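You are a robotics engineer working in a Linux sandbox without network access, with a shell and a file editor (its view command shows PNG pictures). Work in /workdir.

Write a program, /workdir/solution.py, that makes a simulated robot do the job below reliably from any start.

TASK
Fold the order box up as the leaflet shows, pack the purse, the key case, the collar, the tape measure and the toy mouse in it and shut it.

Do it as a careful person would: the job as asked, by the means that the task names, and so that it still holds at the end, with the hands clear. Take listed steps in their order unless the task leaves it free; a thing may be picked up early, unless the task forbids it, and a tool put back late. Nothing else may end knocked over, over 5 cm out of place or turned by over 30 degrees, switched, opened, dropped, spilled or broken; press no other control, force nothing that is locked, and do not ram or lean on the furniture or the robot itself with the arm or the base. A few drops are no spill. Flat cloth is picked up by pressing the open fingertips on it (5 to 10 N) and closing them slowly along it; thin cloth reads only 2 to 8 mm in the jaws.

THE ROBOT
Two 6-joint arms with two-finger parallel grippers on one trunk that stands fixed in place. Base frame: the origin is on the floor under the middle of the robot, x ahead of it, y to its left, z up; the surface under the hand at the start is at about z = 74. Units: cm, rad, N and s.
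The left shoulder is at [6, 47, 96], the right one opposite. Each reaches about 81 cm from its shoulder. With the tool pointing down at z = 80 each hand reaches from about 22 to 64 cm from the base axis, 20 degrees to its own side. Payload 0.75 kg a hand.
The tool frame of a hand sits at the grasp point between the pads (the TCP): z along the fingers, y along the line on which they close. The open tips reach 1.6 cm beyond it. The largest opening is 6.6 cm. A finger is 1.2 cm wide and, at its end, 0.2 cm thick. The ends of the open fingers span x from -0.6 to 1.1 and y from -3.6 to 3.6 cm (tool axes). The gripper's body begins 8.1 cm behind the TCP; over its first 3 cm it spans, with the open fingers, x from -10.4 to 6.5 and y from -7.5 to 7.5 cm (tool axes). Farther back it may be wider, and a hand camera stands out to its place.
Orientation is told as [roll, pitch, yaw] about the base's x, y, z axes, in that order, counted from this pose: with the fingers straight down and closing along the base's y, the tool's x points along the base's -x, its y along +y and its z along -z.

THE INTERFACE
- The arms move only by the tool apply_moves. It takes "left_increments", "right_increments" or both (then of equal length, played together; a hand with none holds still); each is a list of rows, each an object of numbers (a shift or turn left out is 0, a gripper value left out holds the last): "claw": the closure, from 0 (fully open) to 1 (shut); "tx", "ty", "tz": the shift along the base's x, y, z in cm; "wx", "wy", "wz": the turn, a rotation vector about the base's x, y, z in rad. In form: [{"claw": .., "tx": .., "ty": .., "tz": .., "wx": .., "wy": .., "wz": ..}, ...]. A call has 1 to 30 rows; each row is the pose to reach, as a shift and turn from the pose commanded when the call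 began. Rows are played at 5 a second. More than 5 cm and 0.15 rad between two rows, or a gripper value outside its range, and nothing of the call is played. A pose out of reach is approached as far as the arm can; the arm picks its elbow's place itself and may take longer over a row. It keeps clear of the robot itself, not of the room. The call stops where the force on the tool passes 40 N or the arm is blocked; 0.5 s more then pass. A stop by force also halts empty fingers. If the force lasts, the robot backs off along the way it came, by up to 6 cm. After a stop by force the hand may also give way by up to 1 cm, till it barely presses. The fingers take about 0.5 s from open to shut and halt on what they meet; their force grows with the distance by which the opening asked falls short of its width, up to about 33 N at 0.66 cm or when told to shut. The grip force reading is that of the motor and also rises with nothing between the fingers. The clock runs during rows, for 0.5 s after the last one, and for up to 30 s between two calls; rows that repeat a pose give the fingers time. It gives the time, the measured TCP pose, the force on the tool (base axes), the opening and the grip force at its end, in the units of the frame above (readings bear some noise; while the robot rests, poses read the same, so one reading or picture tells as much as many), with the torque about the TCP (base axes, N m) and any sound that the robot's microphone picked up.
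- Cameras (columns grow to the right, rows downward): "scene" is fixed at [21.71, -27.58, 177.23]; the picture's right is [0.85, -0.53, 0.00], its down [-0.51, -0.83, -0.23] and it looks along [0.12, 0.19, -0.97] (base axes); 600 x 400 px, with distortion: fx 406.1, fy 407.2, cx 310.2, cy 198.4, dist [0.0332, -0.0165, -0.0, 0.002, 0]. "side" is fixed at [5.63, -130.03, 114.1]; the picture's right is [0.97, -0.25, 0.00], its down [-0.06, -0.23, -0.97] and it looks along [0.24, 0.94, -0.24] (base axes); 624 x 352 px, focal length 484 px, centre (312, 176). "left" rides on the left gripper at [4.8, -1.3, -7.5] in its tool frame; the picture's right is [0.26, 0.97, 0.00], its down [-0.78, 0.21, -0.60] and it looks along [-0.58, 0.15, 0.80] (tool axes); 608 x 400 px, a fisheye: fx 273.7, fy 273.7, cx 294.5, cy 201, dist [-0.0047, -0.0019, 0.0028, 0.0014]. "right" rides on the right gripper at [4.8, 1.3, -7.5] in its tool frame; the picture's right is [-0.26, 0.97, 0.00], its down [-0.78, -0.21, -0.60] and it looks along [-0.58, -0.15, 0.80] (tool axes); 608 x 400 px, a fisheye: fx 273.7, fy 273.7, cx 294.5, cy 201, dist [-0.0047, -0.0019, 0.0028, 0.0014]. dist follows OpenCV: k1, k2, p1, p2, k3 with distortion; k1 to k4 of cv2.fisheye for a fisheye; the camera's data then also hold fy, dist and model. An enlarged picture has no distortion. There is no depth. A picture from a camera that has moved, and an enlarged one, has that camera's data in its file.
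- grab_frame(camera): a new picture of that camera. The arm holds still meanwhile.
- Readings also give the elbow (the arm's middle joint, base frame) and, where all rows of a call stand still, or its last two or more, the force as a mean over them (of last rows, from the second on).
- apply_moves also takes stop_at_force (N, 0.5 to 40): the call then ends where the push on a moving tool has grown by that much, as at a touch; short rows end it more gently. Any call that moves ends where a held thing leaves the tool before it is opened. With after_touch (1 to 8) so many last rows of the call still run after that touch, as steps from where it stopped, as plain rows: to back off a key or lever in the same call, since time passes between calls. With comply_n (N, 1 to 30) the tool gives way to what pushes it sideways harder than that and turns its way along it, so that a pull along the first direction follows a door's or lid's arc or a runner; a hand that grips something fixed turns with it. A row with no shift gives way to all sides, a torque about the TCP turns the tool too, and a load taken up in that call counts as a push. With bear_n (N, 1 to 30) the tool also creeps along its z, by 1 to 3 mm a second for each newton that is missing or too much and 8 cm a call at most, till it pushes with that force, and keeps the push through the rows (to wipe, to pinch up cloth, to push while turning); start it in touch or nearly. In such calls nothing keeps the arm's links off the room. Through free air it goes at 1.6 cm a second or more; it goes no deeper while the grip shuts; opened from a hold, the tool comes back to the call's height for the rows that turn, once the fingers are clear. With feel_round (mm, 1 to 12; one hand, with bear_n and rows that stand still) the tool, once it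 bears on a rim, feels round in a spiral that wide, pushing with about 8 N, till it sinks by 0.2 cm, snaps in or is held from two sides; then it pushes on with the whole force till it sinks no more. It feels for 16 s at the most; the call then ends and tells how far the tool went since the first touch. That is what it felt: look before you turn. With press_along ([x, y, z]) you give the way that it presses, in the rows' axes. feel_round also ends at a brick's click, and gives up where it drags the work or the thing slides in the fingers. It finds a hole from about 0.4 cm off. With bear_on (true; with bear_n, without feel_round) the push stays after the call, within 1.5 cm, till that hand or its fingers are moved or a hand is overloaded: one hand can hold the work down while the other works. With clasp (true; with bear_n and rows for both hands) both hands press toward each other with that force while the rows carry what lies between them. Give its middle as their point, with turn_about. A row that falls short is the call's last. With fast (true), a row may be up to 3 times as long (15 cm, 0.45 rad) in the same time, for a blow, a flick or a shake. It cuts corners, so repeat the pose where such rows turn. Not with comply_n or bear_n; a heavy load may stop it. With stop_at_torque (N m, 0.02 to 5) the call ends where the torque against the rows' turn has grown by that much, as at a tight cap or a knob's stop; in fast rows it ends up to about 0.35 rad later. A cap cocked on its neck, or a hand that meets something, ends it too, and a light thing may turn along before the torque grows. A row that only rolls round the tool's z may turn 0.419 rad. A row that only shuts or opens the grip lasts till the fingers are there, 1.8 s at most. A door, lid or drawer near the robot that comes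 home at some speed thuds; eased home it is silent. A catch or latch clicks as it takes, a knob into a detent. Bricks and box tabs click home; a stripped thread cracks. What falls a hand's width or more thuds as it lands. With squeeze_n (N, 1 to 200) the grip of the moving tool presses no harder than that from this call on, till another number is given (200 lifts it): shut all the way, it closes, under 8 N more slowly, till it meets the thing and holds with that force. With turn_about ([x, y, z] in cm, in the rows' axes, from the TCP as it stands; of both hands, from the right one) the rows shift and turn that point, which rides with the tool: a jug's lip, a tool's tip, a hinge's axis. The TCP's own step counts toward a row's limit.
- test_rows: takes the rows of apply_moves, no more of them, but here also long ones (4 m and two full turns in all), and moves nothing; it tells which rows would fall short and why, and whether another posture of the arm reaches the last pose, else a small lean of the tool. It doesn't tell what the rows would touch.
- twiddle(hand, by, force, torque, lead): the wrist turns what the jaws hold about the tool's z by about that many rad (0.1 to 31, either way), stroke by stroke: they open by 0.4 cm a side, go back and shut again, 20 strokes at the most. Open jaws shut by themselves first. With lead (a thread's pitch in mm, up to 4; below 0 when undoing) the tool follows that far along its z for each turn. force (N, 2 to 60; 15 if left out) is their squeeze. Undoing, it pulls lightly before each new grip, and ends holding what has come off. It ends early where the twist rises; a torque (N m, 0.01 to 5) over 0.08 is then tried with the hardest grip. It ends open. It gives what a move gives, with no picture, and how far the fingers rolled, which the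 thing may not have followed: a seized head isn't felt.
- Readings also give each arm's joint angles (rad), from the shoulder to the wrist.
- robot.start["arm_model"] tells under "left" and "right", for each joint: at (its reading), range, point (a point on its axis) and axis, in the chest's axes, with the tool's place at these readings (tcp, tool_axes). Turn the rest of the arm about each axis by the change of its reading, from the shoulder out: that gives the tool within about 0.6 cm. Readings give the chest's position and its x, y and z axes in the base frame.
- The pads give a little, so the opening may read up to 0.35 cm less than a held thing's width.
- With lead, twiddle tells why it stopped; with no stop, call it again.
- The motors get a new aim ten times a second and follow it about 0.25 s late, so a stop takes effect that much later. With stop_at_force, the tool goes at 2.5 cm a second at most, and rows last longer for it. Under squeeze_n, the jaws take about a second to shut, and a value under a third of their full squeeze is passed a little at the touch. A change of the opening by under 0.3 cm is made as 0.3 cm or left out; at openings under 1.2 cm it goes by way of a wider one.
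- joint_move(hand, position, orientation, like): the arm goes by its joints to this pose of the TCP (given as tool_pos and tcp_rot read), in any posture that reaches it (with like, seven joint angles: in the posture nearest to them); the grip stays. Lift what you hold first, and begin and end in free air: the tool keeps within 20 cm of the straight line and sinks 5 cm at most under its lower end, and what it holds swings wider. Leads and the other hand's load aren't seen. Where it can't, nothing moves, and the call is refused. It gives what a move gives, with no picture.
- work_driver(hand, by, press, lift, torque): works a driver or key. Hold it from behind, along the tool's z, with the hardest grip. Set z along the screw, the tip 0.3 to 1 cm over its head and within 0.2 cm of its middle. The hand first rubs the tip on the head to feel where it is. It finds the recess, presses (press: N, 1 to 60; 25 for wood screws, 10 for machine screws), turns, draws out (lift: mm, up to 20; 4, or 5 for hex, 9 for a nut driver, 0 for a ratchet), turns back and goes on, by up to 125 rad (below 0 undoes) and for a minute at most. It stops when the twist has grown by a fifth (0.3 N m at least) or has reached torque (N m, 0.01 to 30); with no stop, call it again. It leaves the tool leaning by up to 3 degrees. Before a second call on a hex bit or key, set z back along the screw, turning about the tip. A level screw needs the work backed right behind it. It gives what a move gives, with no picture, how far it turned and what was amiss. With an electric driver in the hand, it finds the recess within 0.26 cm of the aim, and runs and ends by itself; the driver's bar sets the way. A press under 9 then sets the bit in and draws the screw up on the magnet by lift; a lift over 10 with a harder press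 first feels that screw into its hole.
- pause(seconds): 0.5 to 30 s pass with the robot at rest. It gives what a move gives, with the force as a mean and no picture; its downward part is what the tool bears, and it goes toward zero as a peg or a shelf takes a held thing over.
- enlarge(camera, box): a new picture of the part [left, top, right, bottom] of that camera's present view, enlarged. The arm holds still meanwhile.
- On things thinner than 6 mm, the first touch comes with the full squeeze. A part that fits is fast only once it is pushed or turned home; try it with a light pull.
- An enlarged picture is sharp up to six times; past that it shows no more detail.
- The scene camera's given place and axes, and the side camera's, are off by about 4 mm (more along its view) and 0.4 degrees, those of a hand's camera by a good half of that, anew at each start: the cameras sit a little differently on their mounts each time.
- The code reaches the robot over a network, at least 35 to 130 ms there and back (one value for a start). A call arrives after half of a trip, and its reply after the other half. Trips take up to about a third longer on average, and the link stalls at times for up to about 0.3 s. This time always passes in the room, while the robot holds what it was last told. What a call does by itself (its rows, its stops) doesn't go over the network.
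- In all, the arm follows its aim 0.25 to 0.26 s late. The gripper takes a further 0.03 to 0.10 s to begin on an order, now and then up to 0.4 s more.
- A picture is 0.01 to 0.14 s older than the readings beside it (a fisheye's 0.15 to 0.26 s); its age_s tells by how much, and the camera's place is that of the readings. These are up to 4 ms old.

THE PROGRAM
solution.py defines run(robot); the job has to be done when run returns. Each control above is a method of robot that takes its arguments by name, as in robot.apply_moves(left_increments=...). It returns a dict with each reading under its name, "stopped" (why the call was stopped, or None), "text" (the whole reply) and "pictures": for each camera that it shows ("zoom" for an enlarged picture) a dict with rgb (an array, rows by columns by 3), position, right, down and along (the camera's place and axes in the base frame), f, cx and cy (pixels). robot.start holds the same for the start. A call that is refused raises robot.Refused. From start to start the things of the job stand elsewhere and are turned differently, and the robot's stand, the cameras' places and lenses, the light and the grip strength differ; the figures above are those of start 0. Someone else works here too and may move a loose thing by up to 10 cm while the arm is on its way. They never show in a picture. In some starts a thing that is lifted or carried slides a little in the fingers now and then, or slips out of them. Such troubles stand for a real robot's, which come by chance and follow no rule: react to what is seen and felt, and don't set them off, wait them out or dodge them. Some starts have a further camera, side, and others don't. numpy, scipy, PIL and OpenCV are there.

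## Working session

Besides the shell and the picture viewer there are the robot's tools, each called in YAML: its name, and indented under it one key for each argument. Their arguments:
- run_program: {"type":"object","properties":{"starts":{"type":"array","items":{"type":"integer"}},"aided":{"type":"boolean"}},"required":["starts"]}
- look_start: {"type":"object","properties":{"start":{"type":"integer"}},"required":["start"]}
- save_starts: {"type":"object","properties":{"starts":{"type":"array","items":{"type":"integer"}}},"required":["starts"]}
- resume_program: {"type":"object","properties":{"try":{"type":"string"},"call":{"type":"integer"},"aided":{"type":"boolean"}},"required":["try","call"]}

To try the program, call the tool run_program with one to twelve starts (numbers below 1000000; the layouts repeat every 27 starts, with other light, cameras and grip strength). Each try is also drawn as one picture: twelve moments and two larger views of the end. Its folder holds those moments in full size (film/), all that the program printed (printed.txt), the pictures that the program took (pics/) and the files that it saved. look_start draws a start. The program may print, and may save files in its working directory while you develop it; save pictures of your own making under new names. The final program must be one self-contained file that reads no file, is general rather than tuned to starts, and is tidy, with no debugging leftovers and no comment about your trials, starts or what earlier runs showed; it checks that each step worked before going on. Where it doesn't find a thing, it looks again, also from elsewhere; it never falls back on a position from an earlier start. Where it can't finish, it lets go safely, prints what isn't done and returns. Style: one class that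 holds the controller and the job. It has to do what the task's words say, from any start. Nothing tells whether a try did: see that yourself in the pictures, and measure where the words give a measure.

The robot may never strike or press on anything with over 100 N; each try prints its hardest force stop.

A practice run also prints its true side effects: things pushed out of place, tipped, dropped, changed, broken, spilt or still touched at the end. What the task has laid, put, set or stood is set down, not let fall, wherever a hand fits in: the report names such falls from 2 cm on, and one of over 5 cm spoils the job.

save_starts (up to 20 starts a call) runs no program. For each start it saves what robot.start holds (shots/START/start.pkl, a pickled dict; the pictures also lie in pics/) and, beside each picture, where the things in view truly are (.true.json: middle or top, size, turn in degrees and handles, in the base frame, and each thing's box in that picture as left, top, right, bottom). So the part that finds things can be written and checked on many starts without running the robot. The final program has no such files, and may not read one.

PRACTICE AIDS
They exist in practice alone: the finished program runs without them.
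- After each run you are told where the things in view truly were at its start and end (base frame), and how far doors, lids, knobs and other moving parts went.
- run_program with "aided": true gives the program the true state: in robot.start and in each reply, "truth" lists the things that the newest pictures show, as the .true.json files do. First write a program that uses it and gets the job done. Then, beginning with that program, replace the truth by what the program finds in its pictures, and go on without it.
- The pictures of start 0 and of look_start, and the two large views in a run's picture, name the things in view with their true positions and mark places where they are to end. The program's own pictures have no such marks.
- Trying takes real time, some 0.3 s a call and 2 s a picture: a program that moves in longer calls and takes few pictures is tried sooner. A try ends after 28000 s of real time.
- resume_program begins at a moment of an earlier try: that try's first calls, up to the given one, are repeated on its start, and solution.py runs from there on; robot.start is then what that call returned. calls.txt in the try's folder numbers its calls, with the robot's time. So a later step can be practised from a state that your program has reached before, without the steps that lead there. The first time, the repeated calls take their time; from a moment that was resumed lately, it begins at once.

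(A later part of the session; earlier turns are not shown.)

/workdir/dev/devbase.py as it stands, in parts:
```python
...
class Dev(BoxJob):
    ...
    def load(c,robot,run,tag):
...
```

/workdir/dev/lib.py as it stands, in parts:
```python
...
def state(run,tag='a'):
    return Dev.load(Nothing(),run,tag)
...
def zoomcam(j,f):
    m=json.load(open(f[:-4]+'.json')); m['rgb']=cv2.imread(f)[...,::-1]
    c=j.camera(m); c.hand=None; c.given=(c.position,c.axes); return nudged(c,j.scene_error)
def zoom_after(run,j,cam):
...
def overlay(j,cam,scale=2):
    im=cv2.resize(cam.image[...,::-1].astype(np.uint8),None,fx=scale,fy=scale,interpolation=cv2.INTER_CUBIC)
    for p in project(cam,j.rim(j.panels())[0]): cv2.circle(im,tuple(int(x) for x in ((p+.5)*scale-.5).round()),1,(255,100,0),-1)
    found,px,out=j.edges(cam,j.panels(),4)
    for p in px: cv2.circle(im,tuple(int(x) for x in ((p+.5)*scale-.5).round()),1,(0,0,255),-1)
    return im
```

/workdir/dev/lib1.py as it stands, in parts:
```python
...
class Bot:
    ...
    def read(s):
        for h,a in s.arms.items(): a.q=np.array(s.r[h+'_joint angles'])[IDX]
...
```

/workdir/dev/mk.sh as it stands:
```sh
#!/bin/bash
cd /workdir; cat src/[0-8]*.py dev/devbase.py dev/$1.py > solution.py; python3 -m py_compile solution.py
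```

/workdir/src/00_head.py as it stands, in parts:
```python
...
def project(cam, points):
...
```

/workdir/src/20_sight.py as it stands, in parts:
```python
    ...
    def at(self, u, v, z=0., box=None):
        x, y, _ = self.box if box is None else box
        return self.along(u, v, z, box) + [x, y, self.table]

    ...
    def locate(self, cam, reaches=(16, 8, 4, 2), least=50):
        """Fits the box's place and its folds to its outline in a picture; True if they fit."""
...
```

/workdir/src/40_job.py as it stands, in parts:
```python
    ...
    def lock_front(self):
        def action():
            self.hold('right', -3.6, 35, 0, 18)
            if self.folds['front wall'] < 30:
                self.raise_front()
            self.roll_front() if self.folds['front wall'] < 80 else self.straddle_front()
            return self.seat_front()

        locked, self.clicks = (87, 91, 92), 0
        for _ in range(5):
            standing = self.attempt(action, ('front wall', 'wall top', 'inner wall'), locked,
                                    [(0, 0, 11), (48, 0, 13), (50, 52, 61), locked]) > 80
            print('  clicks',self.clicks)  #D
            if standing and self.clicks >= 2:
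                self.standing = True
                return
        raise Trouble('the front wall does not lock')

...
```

```bash
cd /workdir; cat > dev/e29.py <<'E'
exec(open('/workdir/dev/lib.py').read())
ims=[]
for s,tag in ((5,'ready_lid'),(25,'raise_back')):
    run=f'087_start{s}'; j=state(run,tag)
    c=pickle.load(open(f'runs/{run}/jd_{j.judged:02d}.pkl','rb'))[0]; c.image=c.image.astype(np.float32)
    cam=zoomcam(j,zoom_after(run,j,c)); j.locate(cam); print({k:round(v) for k,v in j.seen.items()},{k:round(v) for k,v in j.folds.items()})
    j.box=j.box-[0,.42,0]; j.folds=dict(j.seen); j.folds.update(zip(('front wall','wall top','inner wall'),(90,88,92)))
    im=overlay(j,cam,3); p=project(cam,j.at(0,-9,3))*3; x,y=p.astype(int); ims.append(im[max(0,y-450):max(0,y-450)+900,max(0,x-400):max(0,x-400)+800])
cv2.imwrite('dev/v.png',np.hstack(ims))
E
python3 dev/e29.py
```

```text
{'base': 0, 'front wall': 92, 'wall top': 88, 'inner wall': 92, 'back wall': 0, 'lid': 0, 'flap': 71, 'far wall': 91, 'far front ear': 89, 'far back ear': 88, 'far wing': 100, 'near wall': 93, 'near front ear': 89, 'near back ear': 90, 'near wing': 95} {'base': 0, 'front wall': 90, 'wall top': 88, 'inner wall': 92, 'back wall': 0, 'lid': 0, 'flap': 70, 'far wall': 90, 'far front ear': 88, 'far back ear': 88, 'far wing': 99, 'near wall': 93, 'near front ear': 90, 'near back ear': 90, 'near wing': 94}
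{'base': 0, 'front wall': 92, 'wall top': 88, 'inner wall': 92, 'back wall': 34, 'lid': 0, 'flap': 64, 'far wall': 92, 'far front ear': 89, 'far back ear': 90, 'far wing': 100, 'near wall': 90, 'near front ear': 90, 'near back ear': 90, 'near wing': 86} {'base': 0, 'front wall': 90, 'wall top': 88, 'inner wall': 92, 'back wall': 35, 'lid': 0, 'flap': 65, 'far wall': 87, 'far front ear': 90, 'far back ear': 90, 'far wing': 99, 'near wall': 91, 'near front ear': 90, 'near back ear': 90, 'near wing': 93}
```

View /workdir/dev/v.png

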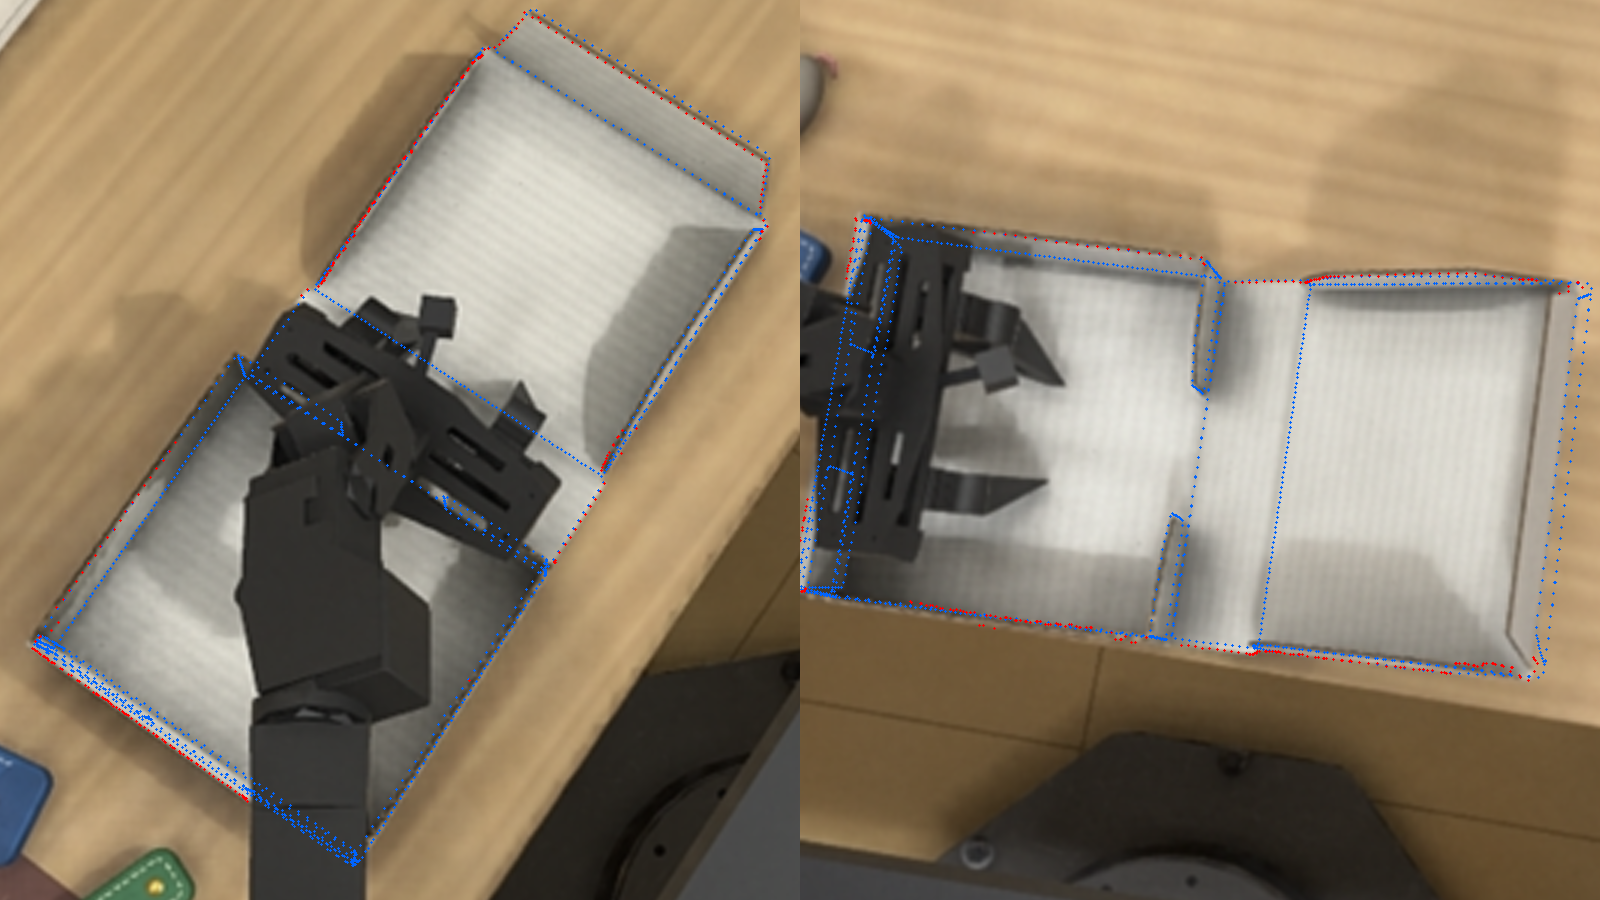

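```bash
cd /workdir; sed -i 's/locked, self.clicks = (87, 91, 92), 0/locked, self.clicks = (90, 88, 92), 0/' src/40_job.py; dev/mk.sh x7
```

```text
(no output)
```

run_program:
  starts: [1,5,22,6,7,9,10,12,14,17,18,23]
  aided: true

```text
start 1: the program ran to its end; ended at 1377 s after 633 calls; force stops 0; side effects: none; picture: runs/090_start1/film.png
truly, at the start (base frame, cm): order box middle [41.8, -13.6, 74.1], turned 172.0 degrees; purse middle [39.9, 24.5, 74.9], turned 84.0 degrees; order box inside top [41.8, -13.7, 74.2], turned 172.0 degrees; key case middle [36.7, 15.0, 74.9], turned -86.0 degrees; collar middle [45.4, 12.2, 74.8], turned 109.0 degrees; tape measure middle [69.5, 20.0, 74.8], turned 81.0 degrees; toy mouse middle [56.5, 14.2, 74.9], turned 86.0 degrees; order box right side middle [30.1, -12.0, 74.1], turned to 0.0 degrees (shut 90.0, open 0.0); order box right front ear middle [31.7, -0.9, 74.1], turned to -0.0 degrees (shut 90.0, open 0.0); brass paw type middle [33.8, 30.0, 75.1], turned -90.0 degrees; brass e type middle [41.8, 30.0, 75.1], turned -90.0 degrees; brass h type middle [33.8, 35.5, 75.1], turned -90.0 degrees; order box front wall middle [43.4, -2.5, 74.1], turned to -0.0 degrees (shut 90.0, open 0.0); order box right back ear middle [28.6, -23.0, 74.1], turned to 0.0 degrees (shut 90.0, open 0.0); order box wall top middle [43.8, 0.4, 74.1], turned to -0.0 degrees (shut 90.0, open 0.0); brass s type middle [49.8, 30.0, 75.1], turned -90.0 degrees
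truly, at the end (base frame, cm): order box middle [38.3, 5.8, 74.1], turned -179.0 degrees; purse middle [33.5, 2.4, 75.1], turned 91.0 degrees; order box inside top [38.3, 5.6, 74.2], turned -179.0 degrees; key case middle [42.6, 2.6, 75.1], turned 2.0 degrees; collar middle [33.5, 8.6, 75.0], turned 118.0 degrees; tape measure middle [42.1, 8.6, 75.0], turned 91.0 degrees; toy mouse middle [38.1, 5.8, 75.1], turned 95.0 degrees; oil bottle middle [27.3, -63.3, 77.9], turned -90.0 degrees; thumb nut middle [33.8, 44.0, 74.8], turned -90.0 degrees; end stop middle [33.8, 53.2, 74.7], turned -90.0 degrees; brass h type middle [33.8, 35.5, 75.1], turned -90.0 degrees; brass paw type middle [33.8, 30.0, 75.1], turned -90.0 degrees; dubbin tin middle [27.3, -70.5, 75.4], turned -90.0 degrees; type holder middle [47.8, 49.5, 76.0], turned -90.0 degrees; brass e type middle [41.8, 30.0, 75.1], turned -90.0 degrees; brass s type middle [49.8, 30.0, 75.1], turned -90.0 degrees
truly, parts that move: order box right side turns from 90 (shut) to 0 (open) degrees: 0 at the start, 0 to 147.7 on the way, 89.6 at the end; order box right front ear turns from 90 (shut) to 0 (open) degrees: -0 at the start, -24 to 155.7 on the way, 89.6 at the end; order box front wall turns from 90 (shut) to 0 (open) degrees: -0 at the start, -0.2 to 90.5 on the way, 89.5 at the end; order box right back ear turns from 90 (shut) to 0 (open) degrees: 0 at the start, -23.9 to 156.6 on the way, 89.6 at the end; order box wall top turns from 90 (shut) to 0 (open) degrees: -0 at the start, -0.2 to 99.9 on the way, 88 at the end; order box inner wall turns from 90 (shut) to 0 (open) degrees: -0 at the start, -0.2 to 105 on the way, 91.2 at the end; order box lid flap turns from 90 (shut) to 0 (open) degrees: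 0 at the start, 0 to 122.7 on the way, 86 at the end; order box right lid wing turns from 90 (shut) to 0 (open) degrees: 0 at the start, 0 to 155.5 on the way, 90.7 at the end

start 5: the program ran to its end; ended at 1265 s after 571 calls; force stops 0; side effects: none; picture: runs/090_start5/film.png
truly, at the start (base frame, cm): order box middle [41.1, -21.2, 74.1], turned -159.0 degrees; purse middle [60.4, 11.0, 74.9], turned 95.0 degrees; order box inside top [41.1, -21.3, 74.2], turned -159.0 degrees; key case middle [41.7, 9.3, 74.9], turned -105.0 degrees; collar middle [49.9, 8.3, 74.8], turned 105.0 degrees; tape measure middle [31.2, 8.1, 74.8], turned -33.0 degrees; toy mouse middle [54.0, 0.8, 74.9], turned 112.0 degrees; brass paw type middle [33.8, 25.0, 75.1], turned -90.0 degrees; brass e type middle [41.8, 25.0, 75.1], turned -90.0 degrees; brass h type middle [33.8, 30.5, 75.1], turned -90.0 degrees; brass s type middle [49.8, 25.0, 75.1], turned -90.0 degrees; thumb nut middle [33.8, 39.0, 74.8], turned -90.0 degrees; order box right side middle [30.1, -25.5, 74.1], turned to -0.0 degrees (shut 90.0, open 0.0); order box front wall middle [37.0, -10.8, 74.1], turned to -0.0 degrees (shut 90.0, open 0.0); order box wall top middle [36.0, -8.1, 74.1], turned to -0.0 degrees (shut 90.0, open 0.0); order box right front ear middle [26.1, -15.1, 74.1], turned to -0.0 degrees (shut 90.0, open 0.0)
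truly, at the end (base frame, cm): order box middle [38.9, 5.9, 74.1], turned -178.0 degrees; purse middle [34.3, 2.7, 75.1], turned 91.0 degrees; order box inside top [39.0, 5.8, 74.2], turned -178.0 degrees; key case middle [43.4, 3.2, 75.1], turned -177.0 degrees; collar middle [33.9, 8.9, 75.0], turned 117.0 degrees; tape measure middle [43.2, 9.1, 75.0], turned -21.0 degrees; toy mouse middle [38.8, 6.0, 75.1], turned 95.0 degrees; end stop middle [33.8, 48.2, 74.7], turned -90.0 degrees; thumb nut middle [33.8, 39.0, 74.8], turned -90.0 degrees; oil bottle middle [27.3, -68.3, 77.9], turned -90.0 degrees; brass h type middle [33.8, 30.5, 75.1], turned -90.0 degrees; type holder middle [47.8, 44.5, 76.0], turned -90.0 degrees; brass paw type middle [33.8, 25.0, 75.1], turned -90.0 degrees; dubbin tin middle [27.3, -75.5, 75.4], turned -90.0 degrees; brass e type middle [41.8, 25.0, 75.1], turned -90.0 degrees; order box wall top middle [38.7, 14.2, 79.5], turned to 88.1 degrees (shut 90.0, open 0.0)
truly, parts that move: order box right side turns from 90 (shut) to 0 (open) degrees: -0 at the start, -0 to 151.6 on the way, 89.8 at the end; order box front wall turns from 90 (shut) to 0 (open) degrees: -0 at the start, -0.2 to 90.5 on the way, 89.5 at the end; order box wall top turns from 90 (shut) to 0 (open) degrees: -0 at the start, -0.2 to 99 on the way, 88.1 at the end; order box right front ear turns from 90 (shut) to 0 (open) degrees: -0 at the start, -34.7 to 155.2 on the way, 89.6 at the end; order box right lid wing turns from 90 (shut) to 0 (open) degrees: 0 at the start, 0 to 160 on the way, 93.8 at the end; order box right back ear turns from 90 (shut) to 0 (open) degrees: 0 at the start, -34.6 to 154.4 on the way, 89.5 at the end; order box inner wall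 turns from 90 (shut) to 0 (open) degrees: -0 at the start, -0.3 to 105 on the way, 91.2 at the end; order box left front ear turns from 90 (shut) to 0 (open) degrees: -0 at the start, -33.3 to 150.6 on the way, 89.6 at the end

start 22: the program ran to its end; ended at 1273 s after 571 calls; force stops 0; side effects: none; picture: runs/090_start22/film.png
truly, at the start (base frame, cm): order box middle [38.1, -2.8, 74.1], turned -177.0 degrees; purse middle [35.9, 19.2, 75.1], turned 79.0 degrees; order box inside top [38.1, -2.9, 74.2], turned -177.0 degrees; key case middle [56.8, 24.5, 74.9], turned 167.0 degrees; collar middle [28.4, 17.1, 75.0], turned 121.0 degrees; tape measure middle [61.3, 9.1, 74.8], turned -179.0 degrees; toy mouse middle [42.7, 18.5, 75.0], turned -14.0 degrees; brass h type middle [33.8, 30.5, 75.1], turned -90.0 degrees; thumb nut middle [33.8, 39.0, 74.8], turned -90.0 degrees; brass e type middle [41.8, 25.0, 75.1], turned -90.0 degrees; brass paw type middle [33.8, 25.0, 75.1], turned -90.0 degrees; brass s type middle [49.8, 25.0, 75.1], turned -90.0 degrees; type holder middle [47.8, 44.5, 76.0], turned -90.0 degrees; order box right side middle [26.3, -3.4, 74.1], turned to 0.0 degrees (shut 90.0, open 0.0); order box front wall middle [37.5, 8.4, 74.1], turned to -0.0 degrees (shut 90.0, open 0.0); order box back wall middle [38.7, -13.9, 74.1], turned to -0.0 degrees (shut 90.0, open 0.0)
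truly, at the end (base frame, cm): order box middle [38.7, 6.1, 74.1], turned -180.0 degrees; purse middle [33.7, 2.3, 75.1], turned -180.0 degrees; order box inside top [38.7, 6.0, 74.2], turned -180.0 degrees; key case middle [43.1, 2.3, 75.1], turned -180.0 degrees; collar middle [34.1, 8.4, 75.0], turned 63.0 degrees; tape measure middle [42.7, 8.3, 75.0], turned -148.0 degrees; toy mouse middle [38.5, 5.3, 75.1], turned -91.0 degrees; end stop middle [33.8, 48.2, 74.7], turned -90.0 degrees; thumb nut middle [33.8, 39.0, 74.8], turned -90.0 degrees; oil bottle middle [27.3, -68.3, 77.9], turned -90.0 degrees; brass h type middle [33.8, 30.5, 75.1], turned -90.0 degrees; type holder middle [47.8, 44.5, 76.0], turned -90.0 degrees; brass paw type middle [33.8, 25.0, 75.1], turned -90.0 degrees; dubbin tin middle [27.3, -75.5, 75.4], turned -90.0 degrees; brass e type middle [41.8, 25.0, 75.1], turned -90.0 degrees; order box wall top middle [38.7, 14.4, 79.5], turned to 88.6 degrees (shut 90.0, open 0.0)
truly, parts that move: order box right side turns from 90 (shut) to 0 (open) degrees: 0 at the start, 0 to 151.4 on the way, 89.7 at the end; order box front wall turns from 90 (shut) to 0 (open) degrees: -0 at the start, -0.2 to 90.5 on the way, 89.5 at the end; order box back wall turns from 90 (shut) to 0 (open) degrees: -0 at the start, -0.4 to 90.5 on the way, 87.8 at the end; order box lid flap turns from 90 (shut) to 0 (open) degrees: 0 at the start, 0 to 127.4 on the way, 85.6 at the end; order box right front ear turns from 90 (shut) to 0 (open) degrees: -0 at the start, -33.9 to 156 on the way, 89.6 at the end; order box wall top turns from 90 (shut) to 0 (open) degrees: -0 at the start, -0.3 to 100.6 on the way, 88.6 at the end; order box inner wall turns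 from 90 (shut) to 0 (open) degrees: -0 at the start, -0.1 to 105.9 on the way, 90.7 at the end; order box left front ear turns from 90 (shut) to 0 (open) degrees: -0 at the start, -33.7 to 153.5 on the way, 89.6 at the end

start 6: the program ran to its end; ended at 1151 s after 519 calls; force stops 0; side effects: none; picture: runs/090_start6/film.png
truly, at the start (base frame, cm): order box middle [42.3, -2.1, 74.1], turned 154.0 degrees; purse middle [38.2, 23.8, 74.9], turned -11.0 degrees; order box inside top [42.3, -2.2, 74.2], turned 154.0 degrees; key case middle [46.2, 27.0, 74.9], turned -85.0 degrees; collar middle [22.9, 27.3, 74.8], turned 101.0 degrees; tape measure middle [54.2, 28.5, 74.8], turned 172.0 degrees; toy mouse middle [54.2, 20.9, 74.9], turned -70.0 degrees; order box right side middle [31.7, 3.1, 74.1], turned to -0.0 degrees (shut 90.0, open 0.0); order box right back ear middle [26.9, -6.8, 74.1], turned to 0.0 degrees (shut 90.0, open 0.0); brass e type middle [36.8, 35.0, 75.1], turned -90.0 degrees; brass s type middle [44.8, 35.0, 75.1], turned -90.0 degrees; brass h type middle [28.8, 40.5, 75.1], turned -90.0 degrees; order box back wall middle [37.4, -12.1, 74.1], turned to -0.0 degrees (shut 90.0, open 0.0); brass paw type middle [28.8, 35.0, 75.1], turned -90.0 degrees; thumb nut middle [28.8, 49.0, 74.8], turned -90.0 degrees; type holder middle [42.8, 54.5, 76.0], turned -90.0 degrees
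truly, at the end (base frame, cm): order box middle [39.0, 5.6, 74.1], turned -179.0 degrees; purse middle [34.2, 2.4, 75.1], turned 2.0 degrees; order box inside top [39.0, 5.5, 74.2], turned -179.0 degrees; key case middle [43.4, 2.5, 75.1], turned 1.0 degrees; collar middle [34.3, 8.4, 75.0], turned 61.0 degrees; tape measure middle [43.0, 8.4, 75.0], turned -155.0 degrees; toy mouse middle [38.6, 5.7, 75.1], turned -91.0 degrees; oil bottle middle [22.3, -58.3, 77.9], turned -90.0 degrees; thumb nut middle [28.8, 49.0, 74.8], turned -90.0 degrees; brass h type middle [28.8, 40.5, 75.1], turned -90.0 degrees; brass paw type middle [28.8, 35.0, 75.1], turned -90.0 degrees; dubbin tin middle [22.3, -65.5, 75.4], turned -90.0 degrees; brass e type middle [36.8, 35.0, 75.1], turned -90.0 degrees; type holder middle [42.8, 54.5, 76.0], turned -90.0 degrees; brass s type middle [44.8, 35.0, 75.1], turned -90.0 degrees; wooden care box middle [42.8, -70.5, 75.3], turned -90.0 degrees
truly, parts that move: order box right side turns from 90 (shut) to 0 (open) degrees: -0 at the start, -0 to 149.5 on the way, 89.8 at the end; order box right back ear turns from 90 (shut) to 0 (open) degrees: 0 at the start, -27.7 to 155.1 on the way, 89.5 at the end; order box back wall turns from 90 (shut) to 0 (open) degrees: -0 at the start, -0.1 to 90.5 on the way, 87.9 at the end; order box right front ear turns from 90 (shut) to 0 (open) degrees: -0 at the start, -27.7 to 153 on the way, 89.6 at the end; order box front wall turns from 90 (shut) to 0 (open) degrees: -0 at the start, -0.2 to 90.5 on the way, 89.5 at the end; order box wall top turns from 90 (shut) to 0 (open) degrees: -0 at the start, -0.2 to 98.9 on the way, 87.9 at the end; order box inner wall turns from 90 (shut) to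 0 (open) degrees: -0 at the start, -0.4 to 104.8 on the way, 91.3 at the end; order box left front ear turns from 90 (shut) to 0 (open) degrees: -0 at the start, -31.9 to 151.5 on the way, 89.6 at the end

start 7: the program ran to its end; ended at 1238 s after 546 calls; force stops 0; side effects: none; picture: runs/090_start7/film.png
truly, at the start (base frame, cm): order box middle [34.5, -16.6, 74.1], turned 163.0 degrees; purse middle [34.1, 12.8, 74.9], turned -177.0 degrees; order box inside top [34.5, -16.7, 74.2], turned 163.0 degrees; key case middle [61.1, 8.2, 74.9], turned -131.0 degrees; collar middle [27.3, 1.3, 75.0], turned 4.0 degrees; tape measure middle [25.8, 10.3, 74.8], turned 127.0 degrees; toy mouse middle [50.9, 8.7, 74.9], turned 6.0 degrees; brass paw type middle [28.8, 20.0, 75.1], turned -90.0 degrees; brass e type middle [36.8, 20.0, 75.1], turned -90.0 degrees; order box front wall middle [37.8, -5.9, 74.1], turned to -0.0 degrees (shut 90.0, open 0.0); order box right side middle [23.2, -13.1, 74.1], turned to -0.0 degrees (shut 90.0, open 0.0); brass h type middle [28.8, 25.5, 75.1], turned -90.0 degrees; order box wall top middle [38.7, -3.1, 74.1], turned to -0.0 degrees (shut 90.0, open 0.0); order box right front ear middle [26.6, -2.4, 74.1], turned to -0.0 degrees (shut 90.0, open 0.0); brass s type middle [44.8, 20.0, 75.1], turned -90.0 degrees; order box inner wall middle [39.6, -0.3, 74.1], turned to 0.0 degrees (shut 90.0, open 0.0)
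truly, at the end (base frame, cm): order box middle [39.1, 4.1, 74.1], turned 179.0 degrees; purse middle [48.3, 26.1, 74.9], turned -170.0 degrees; order box inside top [39.1, 4.0, 74.2], turned 179.0 degrees; key case middle [60.8, 8.2, 74.9], turned -104.0 degrees; collar middle [34.1, 24.4, 74.8], turned -50.0 degrees; tape measure middle [41.0, 25.4, 74.8], turned 137.0 degrees; toy mouse middle [38.9, 3.9, 75.1], turned 91.0 degrees; order box left side middle [48.2, 4.0, 76.8], turned to 89.8 degrees (shut 90.0, open 0.0); order box left front ear middle [45.3, 12.2, 76.8], turned to 89.6 degrees (shut 90.0, open 0.0); order box left back ear middle [45.2, -4.3, 76.8], turned to 87.4 degrees (shut 90.0, open 0.0); brass s type middle [44.8, 20.0, 75.1], turned -90.0 degrees; order box wall top middle [39.2, 12.3, 79.5], turned to 87.8 degrees (shut 90.0, open 0.0); order box inner wall middle [39.2, 12.0, 76.9], turned to 91.5 degrees (shut 90.0, open 0.0); order box front wall middle [39.2, 12.6, 76.8], turned to 89.5 degrees (shut 90.0, open 0.0); order box left lid wing middle [47.3, -14.4, 84.0], turned to 98.0 degrees (shut 90.0, open 0.0); order box back wall middle [39.0, -6.6, 75.6], turned to 34.7 degrees (shut 90.0, open 0.0)
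truly, parts that move: order box front wall turns from 90 (shut) to 0 (open) degrees: -0 at the start, -0.2 to 90.5 on the way, 89.5 at the end; order box right side turns from 90 (shut) to 0 (open) degrees: -0 at the start, -0 to 148.3 on the way, 89.6 at the end; order box wall top turns from 90 (shut) to 0 (open) degrees: -0 at the start, -0.4 to 99.5 on the way, 87.8 at the end; order box right front ear turns from 90 (shut) to 0 (open) degrees: -0 at the start, -25.8 to 153.8 on the way, 89.6 at the end; order box inner wall turns from 90 (shut) to 0 (open) degrees: 0 at the start, -0.2 to 105.2 on the way, 91.5 at the end; order box lid flap turns from 90 (shut) to 0 (open) degrees: 0 at the start, 0 to 120 on the way, 67 at the end; order box lid turns from 90 (shut) to 0 (open) degrees: 0 at the start, -2.9 to 15.5 on the way, 15.5 at the end; order box left lid wing turns from 90 (shut) to 0 (open) degrees: 0 at the start, 0 to 167.4 on the way, 98 at the end

start 9: the program ran to its end; ended at 1337 s after 588 calls; force stops 0; side effects: none; picture: runs/090_start9/film.png
truly, at the start (base frame, cm): order box middle [32.7, -17.2, 74.1], turned 160.0 degrees; purse middle [41.8, 8.5, 74.9], turned -178.0 degrees; order box inside top [32.7, -17.3, 74.2], turned 160.0 degrees; key case middle [43.4, 18.1, 74.9], turned 5.0 degrees; collar middle [25.2, 20.1, 74.8], turned -68.0 degrees; tape measure middle [57.0, 13.1, 74.8], turned -50.0 degrees; toy mouse middle [56.8, 0.8, 74.9], turned -140.0 degrees; order box front wall middle [36.5, -6.6, 74.1], turned to -0.0 degrees (shut 90.0, open 0.0); order box wall top middle [37.5, -3.9, 74.1], turned to -0.0 degrees (shut 90.0, open 0.0); order box inner wall middle [38.5, -1.2,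 74.1], turned to -0.0 degrees (shut 90.0, open 0.0); order box right side middle [21.6, -13.1, 74.1], turned to -0.0 degrees (shut 90.0, open 0.0); order box right front ear middle [25.5, -2.7, 74.1], turned to -0.0 degrees (shut 90.0, open 0.0); order box left side middle [43.8, -21.2, 74.1], turned to -0.0 degrees (shut 90.0, open 0.0); order box left front ear middle [47.6, -10.7, 74.1], turned to -0.0 degrees (shut 90.0, open 0.0); order box back wall middle [28.9, -27.7, 74.1], turned to -0.0 degrees (shut 90.0, open 0.0); order box right back ear middle [17.9, -23.6, 74.1], turned to 0.0 degrees (shut 90.0, open 0.0)
truly, at the end (base frame, cm): order box middle [38.6, 4.8, 74.1], turned 172.0 degrees; purse middle [50.8, 21.1, 74.9], turned 171.0 degrees; order box inside top [38.6, 4.7, 74.2], turned 172.0 degrees; key case middle [43.4, 18.1, 74.9], turned 5.0 degrees; collar middle [25.2, 20.1, 74.8], turned -68.0 degrees; tape measure middle [57.0, 13.1, 74.8], turned -50.0 degrees; toy mouse middle [64.2, -23.6, 74.9], turned -152.0 degrees; order box left lid wing middle [44.5, -14.6, 83.9], turned to 97.5 degrees (shut 90.0, open 0.0); order box lid flap middle [35.2, -20.3, 89.0], turned to 66.4 degrees (shut 90.0, open 0.0); thumb nut middle [28.8, 44.0, 74.8], turned -90.0 degrees; order box lid middle [36.0, -14.4, 82.0], turned to 2.6 degrees (shut 90.0, open 0.0); order box left back ear middle [43.6, -4.2, 76.8], turned to 88.3 degrees (shut 90.0, open 0.0); end stop middle [28.8, 53.2, 74.7], turned -90.0 degrees; brass h type middle [28.8, 35.5, 75.1], turned -90.0 degrees; box leaflet middle [78.0, 2.3, 87.3], turned -80.0 degrees; brass paw type middle [28.8, 30.0, 75.1], turned -90.0 degrees
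truly, parts that move: order box front wall turns from 90 (shut) to 0 (open) degrees: -0 at the start, -0.2 to 90.5 on the way, 89.5 at the end; order box wall top turns from 90 (shut) to 0 (open) degrees: -0 at the start, -0.3 to 99.2 on the way, 87.7 at the end; order box inner wall turns from 90 (shut) to 0 (open) degrees: -0 at the start, -0.1 to 106.3 on the way, 91.5 at the end; order box right side turns from 90 (shut) to 0 (open) degrees: -0 at the start, -0 to 150.3 on the way, 89.9 at the end; order box right front ear turns from 90 (shut) to 0 (open) degrees: -0 at the start, -28.4 to 153.4 on the way, 89.6 at the end; order box left side turns from 90 (shut) to 0 (open) degrees: -0 at the start, -0 to 150.4 on the way, 89.9 at the end; order box left front ear turns from 90 (shut) to 0 (open) degrees: -0 at the start, -28.4 to 153.5 on the way, 89.6 at the end; order box back wall turns from 90 (shut) to 0 (open) degrees: -0 at the start, -0.3 to 90.5 on the way, 34.8 at the end

start 10: the program ran to its end; ended at 1501 s after 672 calls; force stops 0; side effects: none; picture: runs/090_start10/film.png
truly, at the start (base frame, cm): order box middle [39.5, -10.9, 74.1], turned 166.0 degrees; purse middle [46.9, 8.0, 75.1], turned -111.0 degrees; order box inside top [39.5, -11.0, 74.2], turned 166.0 degrees; key case middle [23.3, 6.6, 74.9], turned 50.0 degrees; collar middle [25.8, 14.6, 74.8], turned -56.0 degrees; tape measure middle [38.3, 14.9, 74.8], turned -147.0 degrees; toy mouse middle [49.2, 19.6, 74.9], turned -99.0 degrees; order box right side middle [28.0, -8.0, 74.1], turned to -0.0 degrees (shut 90.0, open 0.0); brass e type middle [36.8, 20.0, 75.1], turned -90.0 degrees; brass h type middle [28.8, 25.5, 75.1], turned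 -90.0 degrees; order box front wall middle [42.2, -0.1, 74.1], turned to -0.0 degrees (shut 90.0, open 0.0); order box right front ear middle [30.8, 2.8, 74.1], turned to -0.0 degrees (shut 90.0, open 0.0); brass paw type middle [28.8, 20.0, 75.1], turned -90.0 degrees; thumb nut middle [28.8, 34.0, 74.8], turned -90.0 degrees; brass s type middle [44.8, 20.0, 75.1], turned -90.0 degrees; order box back wall middle [36.8, -21.7, 74.1], turned to -0.0 degrees (shut 90.0, open 0.0)
truly, at the end (base frame, cm): order box middle [37.9, 5.9, 74.1], turned -178.0 degrees; purse middle [33.2, 2.8, 75.1], turned -178.0 degrees; order box inside top [37.9, 5.8, 74.2], turned -178.0 degrees; key case middle [41.9, 2.8, 75.1], turned 2.0 degrees; collar middle [33.2, 8.8, 75.0], turned -50.0 degrees; tape measure middle [41.7, 9.1, 75.0], turned -151.0 degrees; toy mouse middle [37.4, 6.4, 75.1], turned -85.0 degrees; end stop middle [28.8, 43.2, 74.7], turned -90.0 degrees; thumb nut middle [28.8, 34.0, 74.8], turned -90.0 degrees; oil bottle middle [22.3, -73.3, 77.9], turned -90.0 degrees; type holder middle [42.8, 39.5, 76.0], turned -90.0 degrees; brass h type middle [28.8, 25.5, 75.1], turned -90.0 degrees; brass paw type middle [28.8, 20.0, 75.1], turned -90.0 degrees; brass e type middle [36.8, 20.0, 75.1], turned -90.0 degrees; dubbin tin middle [22.3, -80.5, 75.4], turned -90.0 degrees; order box wall top middle [37.5, 14.2, 79.5], turned to 88.1 degrees (shut 90.0, open 0.0)
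truly, parts that move: order box right side turns from 90 (shut) to 0 (open) degrees: -0 at the start, -0 to 151.6 on the way, 89.8 at the end; order box front wall turns from 90 (shut) to 0 (open) degrees: -0 at the start, -0.2 to 90.5 on the way, 89.5 at the end; order box right front ear turns from 90 (shut) to 0 (open) degrees: -0 at the start, -34.6 to 154.5 on the way, 89.6 at the end; order box back wall turns from 90 (shut) to 0 (open) degrees: -0 at the start, -0.4 to 90.5 on the way, 87.9 at the end; order box right back ear turns from 90 (shut) to 0 (open) degrees: 0 at the start, -34.6 to 153.8 on the way, 89.5 at the end; order box lid flap turns from 90 (shut) to 0 (open) degrees: 0 at the start, 0 to 121.4 on the way, 85.9 at the end; order box lid turns from 90 (shut) to 0 (open) degrees: 0 at the start, -2.7 to 94 on the way, 94 at the end; order box right lid wing turns from 90 (shut) to 0 (open) degrees: 0 at the start, 0 to 157.1 on the way, 91.8 at the end

start 12: the program ran to its end; ended at 1373 s after 629 calls; force stops 0; side effects: none; picture: runs/090_start12/film.png
truly, at the start (base frame, cm): order box middle [48.0, -11.8, 74.1], turned -179.0 degrees; purse middle [40.2, 24.9, 74.9], turned -82.0 degrees; order box inside top [48.0, -11.9, 74.2], turned -179.0 degrees; key case middle [35.1, 13.6, 74.9], turned -164.0 degrees; collar middle [28.0, 18.8, 74.8], turned -5.0 degrees; tape measure middle [55.5, 25.9, 74.8], turned -87.0 degrees; toy mouse middle [48.6, 19.0, 74.9], turned 83.0 degrees; brass e type middle [41.8, 30.0, 75.1], turned -90.0 degrees; brass paw type middle [33.8, 30.0, 75.1], turned -90.0 degrees; brass h type middle [33.8, 35.5, 75.1], turned -90.0 degrees; brass s type middle [49.8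, 30.0, 75.1], turned -90.0 degrees; thumb nut middle [33.8, 44.0, 74.8], turned -90.0 degrees; order box right side middle [36.2, -12.0, 74.1], turned to 0.0 degrees (shut 90.0, open 0.0); order box right front ear middle [36.0, -0.9, 74.1], turned to -0.0 degrees (shut 90.0, open 0.0); type holder middle [47.8, 49.5, 76.0], turned -90.0 degrees; order box right back ear middle [36.5, -23.1, 74.1], turned to 0.0 degrees (shut 90.0, open 0.0)
truly, at the end (base frame, cm): order box middle [38.9, 5.8, 74.1], turned -180.0 degrees; purse middle [33.9, 2.6, 75.1], turned -89.0 degrees; order box inside top [38.9, 5.7, 74.2], turned -180.0 degrees; key case middle [43.0, 2.7, 75.1], turned -179.0 degrees; collar middle [34.1, 8.6, 75.0], turned 11.0 degrees; tape measure middle [42.6, 8.7, 75.0], turned -88.0 degrees; toy mouse middle [38.3, 5.8, 75.1], turned 93.0 degrees; oil bottle middle [27.3, -63.3, 77.9], turned -90.0 degrees; thumb nut middle [33.8, 44.0, 74.8], turned -90.0 degrees; brass h type middle [33.8, 35.5, 75.1], turned -90.0 degrees; brass paw type middle [33.8, 30.0, 75.1], turned -90.0 degrees; dubbin tin middle [27.3, -70.5, 75.4], turned -90.0 degrees; type holder middle [47.8, 49.5, 76.0], turned -90.0 degrees; brass e type middle [41.8, 30.0, 75.1], turned -90.0 degrees; brass s type middle [49.8, 30.0, 75.1], turned -90.0 degrees; order box wall top middle [38.8, 14.0, 79.5], turned to 87.9 degrees (shut 90.0, open 0.0)
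truly, parts that move: order box right side turns from 90 (shut) to 0 (open) degrees: 0 at the start, 0 to 151 on the way, 89.8 at the end; order box right front ear turns from 90 (shut) to 0 (open) degrees: -0 at the start, -31.7 to 156.8 on the way, 89.6 at the end; order box right back ear turns from 90 (shut) to 0 (open) degrees: 0 at the start, -31.6 to 154.1 on the way, 89.5 at the end; order box right lid wing turns from 90 (shut) to 0 (open) degrees: 0 at the start, -0.1 to 160.2 on the way, 94.1 at the end; order box front wall turns from 90 (shut) to 0 (open) degrees: -0 at the start, -0.2 to 90.5 on the way, 89.5 at the end; order box wall top turns from 90 (shut) to 0 (open) degrees: -0 at the start, -0.4 to 100.5 on the way, 87.9 at the end; order box inner wall turns from 90 (shut) to 0 (open) degrees: -0 at the start, -0.5 to 106.8 on the way, 91.3 at the end; order box left front ear turns from 90 (shut) to 0 (open) degrees: -0 at the start, -27.7 to 152.4 on the way, 89.6 at the end

start 14: the program ran to its end; ended at 1371 s after 600 calls; force stops 0; side effects: none; picture: runs/090_start14/film.png
truly, at the start (base frame, cm): order box middle [47.9, -17.3, 74.1], turned -174.0 degrees; purse middle [38.6, 17.5, 74.9], turned 159.0 degrees; order box inside top [47.9, -17.4, 74.2], turned -174.0 degrees; key case middle [45.6, 13.7, 74.9], turned 74.0 degrees; collar middle [31.6, 21.4, 74.8], turned -3.0 degrees; tape measure middle [59.8, 23.7, 74.8], turned -19.0 degrees; toy mouse middle [61.0, 13.0, 74.9], turned 70.0 degrees; order box right front ear middle [35.0, -7.5, 74.1], turned to -0.0 degrees (shut 90.0, open 0.0); order box right side middle [36.2, -18.6, 74.1], turned to -0.0 degrees (shut 90.0, open 0.0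); order box front wall middle [46.7, -6.2, 74.1], turned to -0.0 degrees (shut 90.0, open 0.0); order box wall top middle [46.4, -3.3, 74.1], turned to -0.0 degrees (shut 90.0, open 0.0); order box inner wall middle [46.1, -0.4, 74.1], turned to -0.0 degrees (shut 90.0, open 0.0); brass paw type middle [38.8, 30.0, 75.1], turned -90.0 degrees; order box right back ear middle [37.4, -29.6, 74.1], turned to 0.0 degrees (shut 90.0, open 0.0); brass h type middle [38.8, 35.5, 75.1], turned -90.0 degrees; order box left front ear middle [58.4, -4.9, 74.1], turned to -0.0 degrees (shut 90.0, open 0.0)
truly, at the end (base frame, cm): order box middle [38.6, 5.1, 74.1], turned -179.0 degrees; purse middle [33.8, 1.6, 75.1], turned 92.0 degrees; order box inside top [38.6, 5.0, 74.2], turned -179.0 degrees; key case middle [43.0, 2.1, 75.1], turned 1.0 degrees; collar middle [34.1, 7.8, 75.0], turned 0.0 degrees; tape measure middle [43.0, 8.0, 75.0], turned -33.0 degrees; toy mouse middle [38.0, 5.2, 75.1], turned 93.0 degrees; oil bottle middle [32.3, -63.3, 77.9], turned -90.0 degrees; thumb nut middle [38.8, 44.0, 74.8], turned -90.0 degrees; end stop middle [38.8, 53.2, 74.7], turned -90.0 degrees; brass h type middle [38.8, 35.5, 75.1], turned -90.0 degrees; dubbin tin middle [32.3, -70.5, 75.4], turned -90.0 degrees; brass paw type middle [38.8, 30.0, 75.1], turned -90.0 degrees; brass e type middle [46.8, 30.0, 75.1], turned -90.0 degrees; type holder middle [52.8, 49.5, 76.0], turned -90.0 degrees; order box wall top middle [38.4, 13.4, 79.5], turned to 87.8 degrees (shut 90.0, open 0.0)
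truly, parts that move: order box right front ear turns from 90 (shut) to 0 (open) degrees: -0 at the start, -29 to 154.4 on the way, 89.6 at the end; order box right side turns from 90 (shut) to 0 (open) degrees: -0 at the start, -0 to 150.5 on the way, 89.8 at the end; order box front wall turns from 90 (shut) to 0 (open) degrees: -0 at the start, -0.2 to 90.6 on the way, 89.5 at the end; order box wall top turns from 90 (shut) to 0 (open) degrees: -0 at the start, -0.2 to 100.2 on the way, 87.8 at the end; order box inner wall turns from 90 (shut) to 0 (open) degrees: -0 at the start, -0 to 105.2 on the way, 91.4 at the end; order box right back ear turns from 90 (shut) to 0 (open) degrees: 0 at the start, -28.9 to 155.8 on the way, 89.6 at the end; order box left front ear turns from 90 (shut) to 0 (open) degrees: -0 at the start, -38.7 to 152.3 on the way, 89.6 at the end; order box right lid wing turns from 90 (shut) to 0 (open) degrees: 0 at the start, 0 to 152.8 on the way, 89.4 at the end

start 17: the program ran to its end; ended at 1198 s after 535 calls; force stops 0; side effects: none; picture: runs/090_start17/film.png
truly, at the start (base frame, cm): order box middle [36.7, -12.0, 74.1], turned 179.0 degrees; purse middle [52.9, 22.5, 74.9], turned -103.0 degrees; order box inside top [36.7, -12.1, 74.2], turned 179.0 degrees; key case middle [40.6, 23.7, 74.9], turned -102.0 degrees; collar middle [29.9, 16.7, 74.8], turned -131.0 degrees; tape measure middle [48.5, 12.8, 74.8], turned -75.0 degrees; toy mouse middle [57.5, 11.9, 74.9], turned 166.0 degrees; brass e type middle [41.8, 30.0, 75.1], turned -90.0 degrees; brass paw type middle [33.8, 30.0, 75.1], turned -90.0 degrees; brass h type middle [33.8, 35.5, 75.1], turned -90.0 degrees; order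 box front wall middle [37.0, -0.8, 74.1], turned to -0.0 degrees (shut 90.0, open 0.0); order box wall top middle [37.0, 2.1, 74.1], turned to -0.0 degrees (shut 90.0, open 0.0); brass s type middle [49.8, 30.0, 75.1], turned -90.0 degrees; order box inner wall middle [37.1, 5.0, 74.1], turned to -0.0 degrees (shut 90.0, open 0.0); order box right front ear middle [25.2, -0.6, 74.1], turned to -0.0 degrees (shut 90.0, open 0.0); thumb nut middle [33.8, 44.0, 74.8], turned -90.0 degrees
truly, at the end (base frame, cm): order box middle [39.3, 4.7, 74.1], turned -179.0 degrees; purse middle [33.8, 2.0, 75.1], turned -177.0 degrees; order box inside top [39.3, 4.6, 74.2], turned -179.0 degrees; key case middle [43.4, 1.7, 75.1], turned -179.0 degrees; collar middle [34.9, 7.6, 75.0], turned -143.0 degrees; tape measure middle [43.6, 7.5, 75.0], turned -61.0 degrees; toy mouse middle [38.9, 4.6, 75.1], turned 87.0 degrees; oil bottle middle [27.3, -63.3, 77.9], turned -90.0 degrees; thumb nut middle [33.8, 44.0, 74.8], turned -90.0 degrees; end stop middle [33.8, 53.2, 74.7], turned -90.0 degrees; brass h type middle [33.8, 35.5, 75.1], turned -90.0 degrees; brass paw type middle [33.8, 30.0, 75.1], turned -90.0 degrees; dubbin tin middle [27.3, -70.5, 75.4], turned -90.0 degrees; type holder middle [47.8, 49.5, 76.0], turned -90.0 degrees; brass e type middle [41.8, 30.0, 75.1], turned -90.0 degrees; brass s type middle [49.8, 30.0, 75.1], turned -90.0 degrees
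truly, parts that move: order box front wall turns from 90 (shut) to 0 (open) degrees: -0 at the start, -0.2 to 90.5 on the way, 89.5 at the end; order box wall top turns from 90 (shut) to 0 (open) degrees: -0 at the start, -0.2 to 99.9 on the way, 88.6 at the end; order box inner wall turns from 90 (shut) to 0 (open) degrees: -0 at the start, -0.2 to 97.7 on the way, 90.7 at the end; order box right front ear turns from 90 (shut) to 0 (open) degrees: -0 at the start, -27.7 to 153.8 on the way, 89.6 at the end; order box lid flap turns from 90 (shut) to 0 (open) degrees: 0 at the start, 0 to 120.9 on the way, 85.7 at the end; order box right lid wing turns from 90 (shut) to 0 (open) degrees: 0 at the start, 0 to 153.6 on the way, 89.5 at the end; order box lid turns from 90 (shut) to 0 (open) degrees: 0 at the start, -5.7 to 94.3 on the way, 94.3 at the end; order box right side turns from 90 (shut) to 0 (open) degrees: -0 at the start, -0 to 149.3 on the way, 89.7 at the end

start 18: the program ran to its end; ended at 1268 s after 568 calls; force stops 0; side effects: none; picture: runs/090_start18/film.png
truly, at the start (base frame, cm): order box middle [37.7, -15.0, 74.1], turned -154.0 degrees; purse middle [31.1, 17.7, 74.9], turned 163.0 degrees; order box inside top [37.7, -15.1, 74.2], turned -154.0 degrees; key case middle [40.7, 11.8, 74.9], turned 55.0 degrees; collar middle [21.9, 24.6, 74.8], turned 128.0 degrees; tape measure middle [50.5, 14.4, 74.8], turned 176.0 degrees; toy mouse middle [64.3, 16.8, 74.9], turned -2.0 degrees; order box front wall middle [32.9, -5.0, 74.1], turned to -0.0 degrees (shut 90.0, open 0.0); order box wall top middle [31.6, -2.3, 74.1], turned to -0.0 degrees (shut 90.0, open 0.0); order box inner wall middle [30.3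, 0.3, 74.1], turned to -0.0 degrees (shut 90.0, open 0.0); order box left front ear middle [43.5, 0.1, 74.1], turned to -0.0 degrees (shut 90.0, open 0.0); order box right front ear middle [22.2, -10.1, 74.1], turned to -0.0 degrees (shut 90.0, open 0.0); order box left side middle [48.3, -9.9, 74.1], turned to -0.0 degrees (shut 90.0, open 0.0); brass e type middle [36.8, 25.0, 75.1], turned -90.0 degrees; order box right side middle [27.1, -20.1, 74.1], turned to -0.0 degrees (shut 90.0, open 0.0); brass paw type middle [28.8, 25.0, 75.1], turned -90.0 degrees
truly, at the end (base frame, cm): order box middle [38.4, 5.6, 74.1], turned -178.0 degrees; purse middle [33.8, 2.5, 75.1], turned -178.0 degrees; order box inside top [38.5, 5.5, 74.2], turned -178.0 degrees; key case middle [43.1, 2.5, 75.1], turned 1.0 degrees; collar middle [34.1, 8.5, 75.0], turned 130.0 degrees; tape measure middle [42.3, 8.5, 75.0], turned -178.0 degrees; toy mouse middle [38.3, 5.6, 75.1], turned -90.0 degrees; end stop middle [28.8, 48.2, 74.7], turned -90.0 degrees; thumb nut middle [28.8, 39.0, 74.8], turned -90.0 degrees; oil bottle middle [22.3, -68.3, 77.9], turned -90.0 degrees; brass h type middle [28.8, 30.5, 75.1], turned -90.0 degrees; type holder middle [42.8, 44.5, 76.0], turned -90.0 degrees; brass paw type middle [28.8, 25.0, 75.1], turned -90.0 degrees; brass e type middle [36.8, 25.0, 75.1], turned -90.0 degrees; dubbin tin middle [22.3, -75.5, 75.4], turned -90.0 degrees; brass s type middle [44.8, 25.0, 75.1], turned -90.0 degrees
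truly, parts that move: order box front wall turns from 90 (shut) to 0 (open) degrees: -0 at the start, -0.2 to 90.5 on the way, 89.5 at the end; order box wall top turns from 90 (shut) to 0 (open) degrees: -0 at the start, -0.4 to 101.3 on the way, 87.2 at the end; order box inner wall turns from 90 (shut) to 0 (open) degrees: -0 at the start, -0 to 106 on the way, 92 at the end; order box left front ear turns from 90 (shut) to 0 (open) degrees: -0 at the start, -27.7 to 153.4 on the way, 89.6 at the end; order box right front ear turns from 90 (shut) to 0 (open) degrees: -0 at the start, -36.9 to 154.9 on the way, 89.6 at the end; order box left side turns from 90 (shut) to 0 (open) degrees: -0 at the start, -0 to 149.5 on the way, 89.8 at the end; order box right side turns from 90 (shut) to 0 (open) degrees: -0 at the start, -0 to 152 on the way, 89.8 at the end; order box right lid wing turns from 90 (shut) to 0 (open) degrees: 0 at the start, 0 to 159.2 on the way, 93.5 at the end

start 23: the program ran to its end; ended at 1265 s after 548 calls; force stops 0; side effects: none; picture: runs/090_start23/film.png
truly, at the start (base frame, cm): order box middle [45.0, -1.7, 74.1], turned -180.0 degrees; purse middle [48.9, 27.1, 74.9], turned 50.0 degrees; order box inside top [45.0, -1.9, 74.2], turned -180.0 degrees; key case middle [32.9, 24.2, 74.9], turned -98.0 degrees; collar middle [24.9, 24.8, 74.8], turned 130.0 degrees; tape measure middle [40.2, 25.7, 74.8], turned 151.0 degrees; toy mouse middle [58.0, 17.0, 74.9], turned 175.0 degrees; brass s type middle [44.8, 35.0, 75.1], turned -90.0 degrees; brass e type middle [36.8, 35.0, 75.1], turned -90.0 degrees; type holder middle [42.8, 54.5, 76.0], turned -90.0 degrees; brass h type middle [28.8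, 40.5, 75.1], turned -90.0 degrees; brass paw type middle [28.8, 35.0, 75.1], turned -90.0 degrees; thumb nut middle [28.8, 49.0, 74.8], turned -90.0 degrees; type leaflet middle [66.7, 54.0, 87.3], turned -90.0 degrees; order box right side middle [33.2, -1.7, 74.1], turned to 0.0 degrees (shut 90.0, open 0.0); end stop middle [28.8, 58.2, 74.7], turned -90.0 degrees
truly, at the end (base frame, cm): order box middle [38.8, 4.1, 74.1], turned -177.0 degrees; purse middle [34.5, -0.5, 75.1], turned 179.0 degrees; order box inside top [38.8, 3.9, 74.2], turned -177.0 degrees; key case middle [43.1, 1.1, 75.1], turned -177.0 degrees; collar middle [33.7, 6.7, 75.0], turned 134.0 degrees; tape measure middle [42.2, 7.3, 75.0], turned 155.0 degrees; toy mouse middle [38.3, 4.2, 75.1], turned 96.0 degrees; oil bottle middle [22.3, -58.3, 77.9], turned -90.0 degrees; thumb nut middle [28.8, 49.0, 74.8], turned -90.0 degrees; brass h type middle [28.8, 40.5, 75.1], turned -90.0 degrees; brass paw type middle [28.8, 35.0, 75.1], turned -90.0 degrees; end stop middle [28.8, 58.2, 74.7], turned -90.0 degrees; dubbin tin middle [22.3, -65.5, 75.4], turned -90.0 degrees; brass e type middle [36.8, 35.0, 75.1], turned -90.0 degrees; type holder middle [42.8, 54.5, 76.0], turned -90.0 degrees; brass s type middle [44.8, 35.0, 75.1], turned -90.0 degrees
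truly, parts that move: order box right side turns from 90 (shut) to 0 (open) degrees: 0 at the start, 0 to 150.1 on the way, 89.8 at the end; order box right front ear turns from 90 (shut) to 0 (open) degrees: -0 at the start, -27.7 to 157.2 on the way, 89.6 at the end; order box front wall turns from 90 (shut) to 0 (open) degrees: -0 at the start, -0.2 to 90.5 on the way, 89.5 at the end; order box wall top turns from 90 (shut) to 0 (open) degrees: -0 at the start, -0.2 to 100.5 on the way, 87.4 at the end; order box inner wall turns from 90 (shut) to 0 (open) degrees: -0 at the start, -0.1 to 103 on the way, 91.8 at the end; order box left front ear turns from 90 (shut) to 0 (open) degrees: -0 at the start, -46.8 to 153.8 on the way, 89.6 at the end; order box left side turns from 90 (shut) to 0 (open) degrees: 0 at the start, 0 to 154.4 on the way, 89.9 at the end; order box right back ear turns from 90 (shut) to 0 (open) degrees: 0 at the start, -27.7 to 154.6 on the way, 89.5 at the end
```

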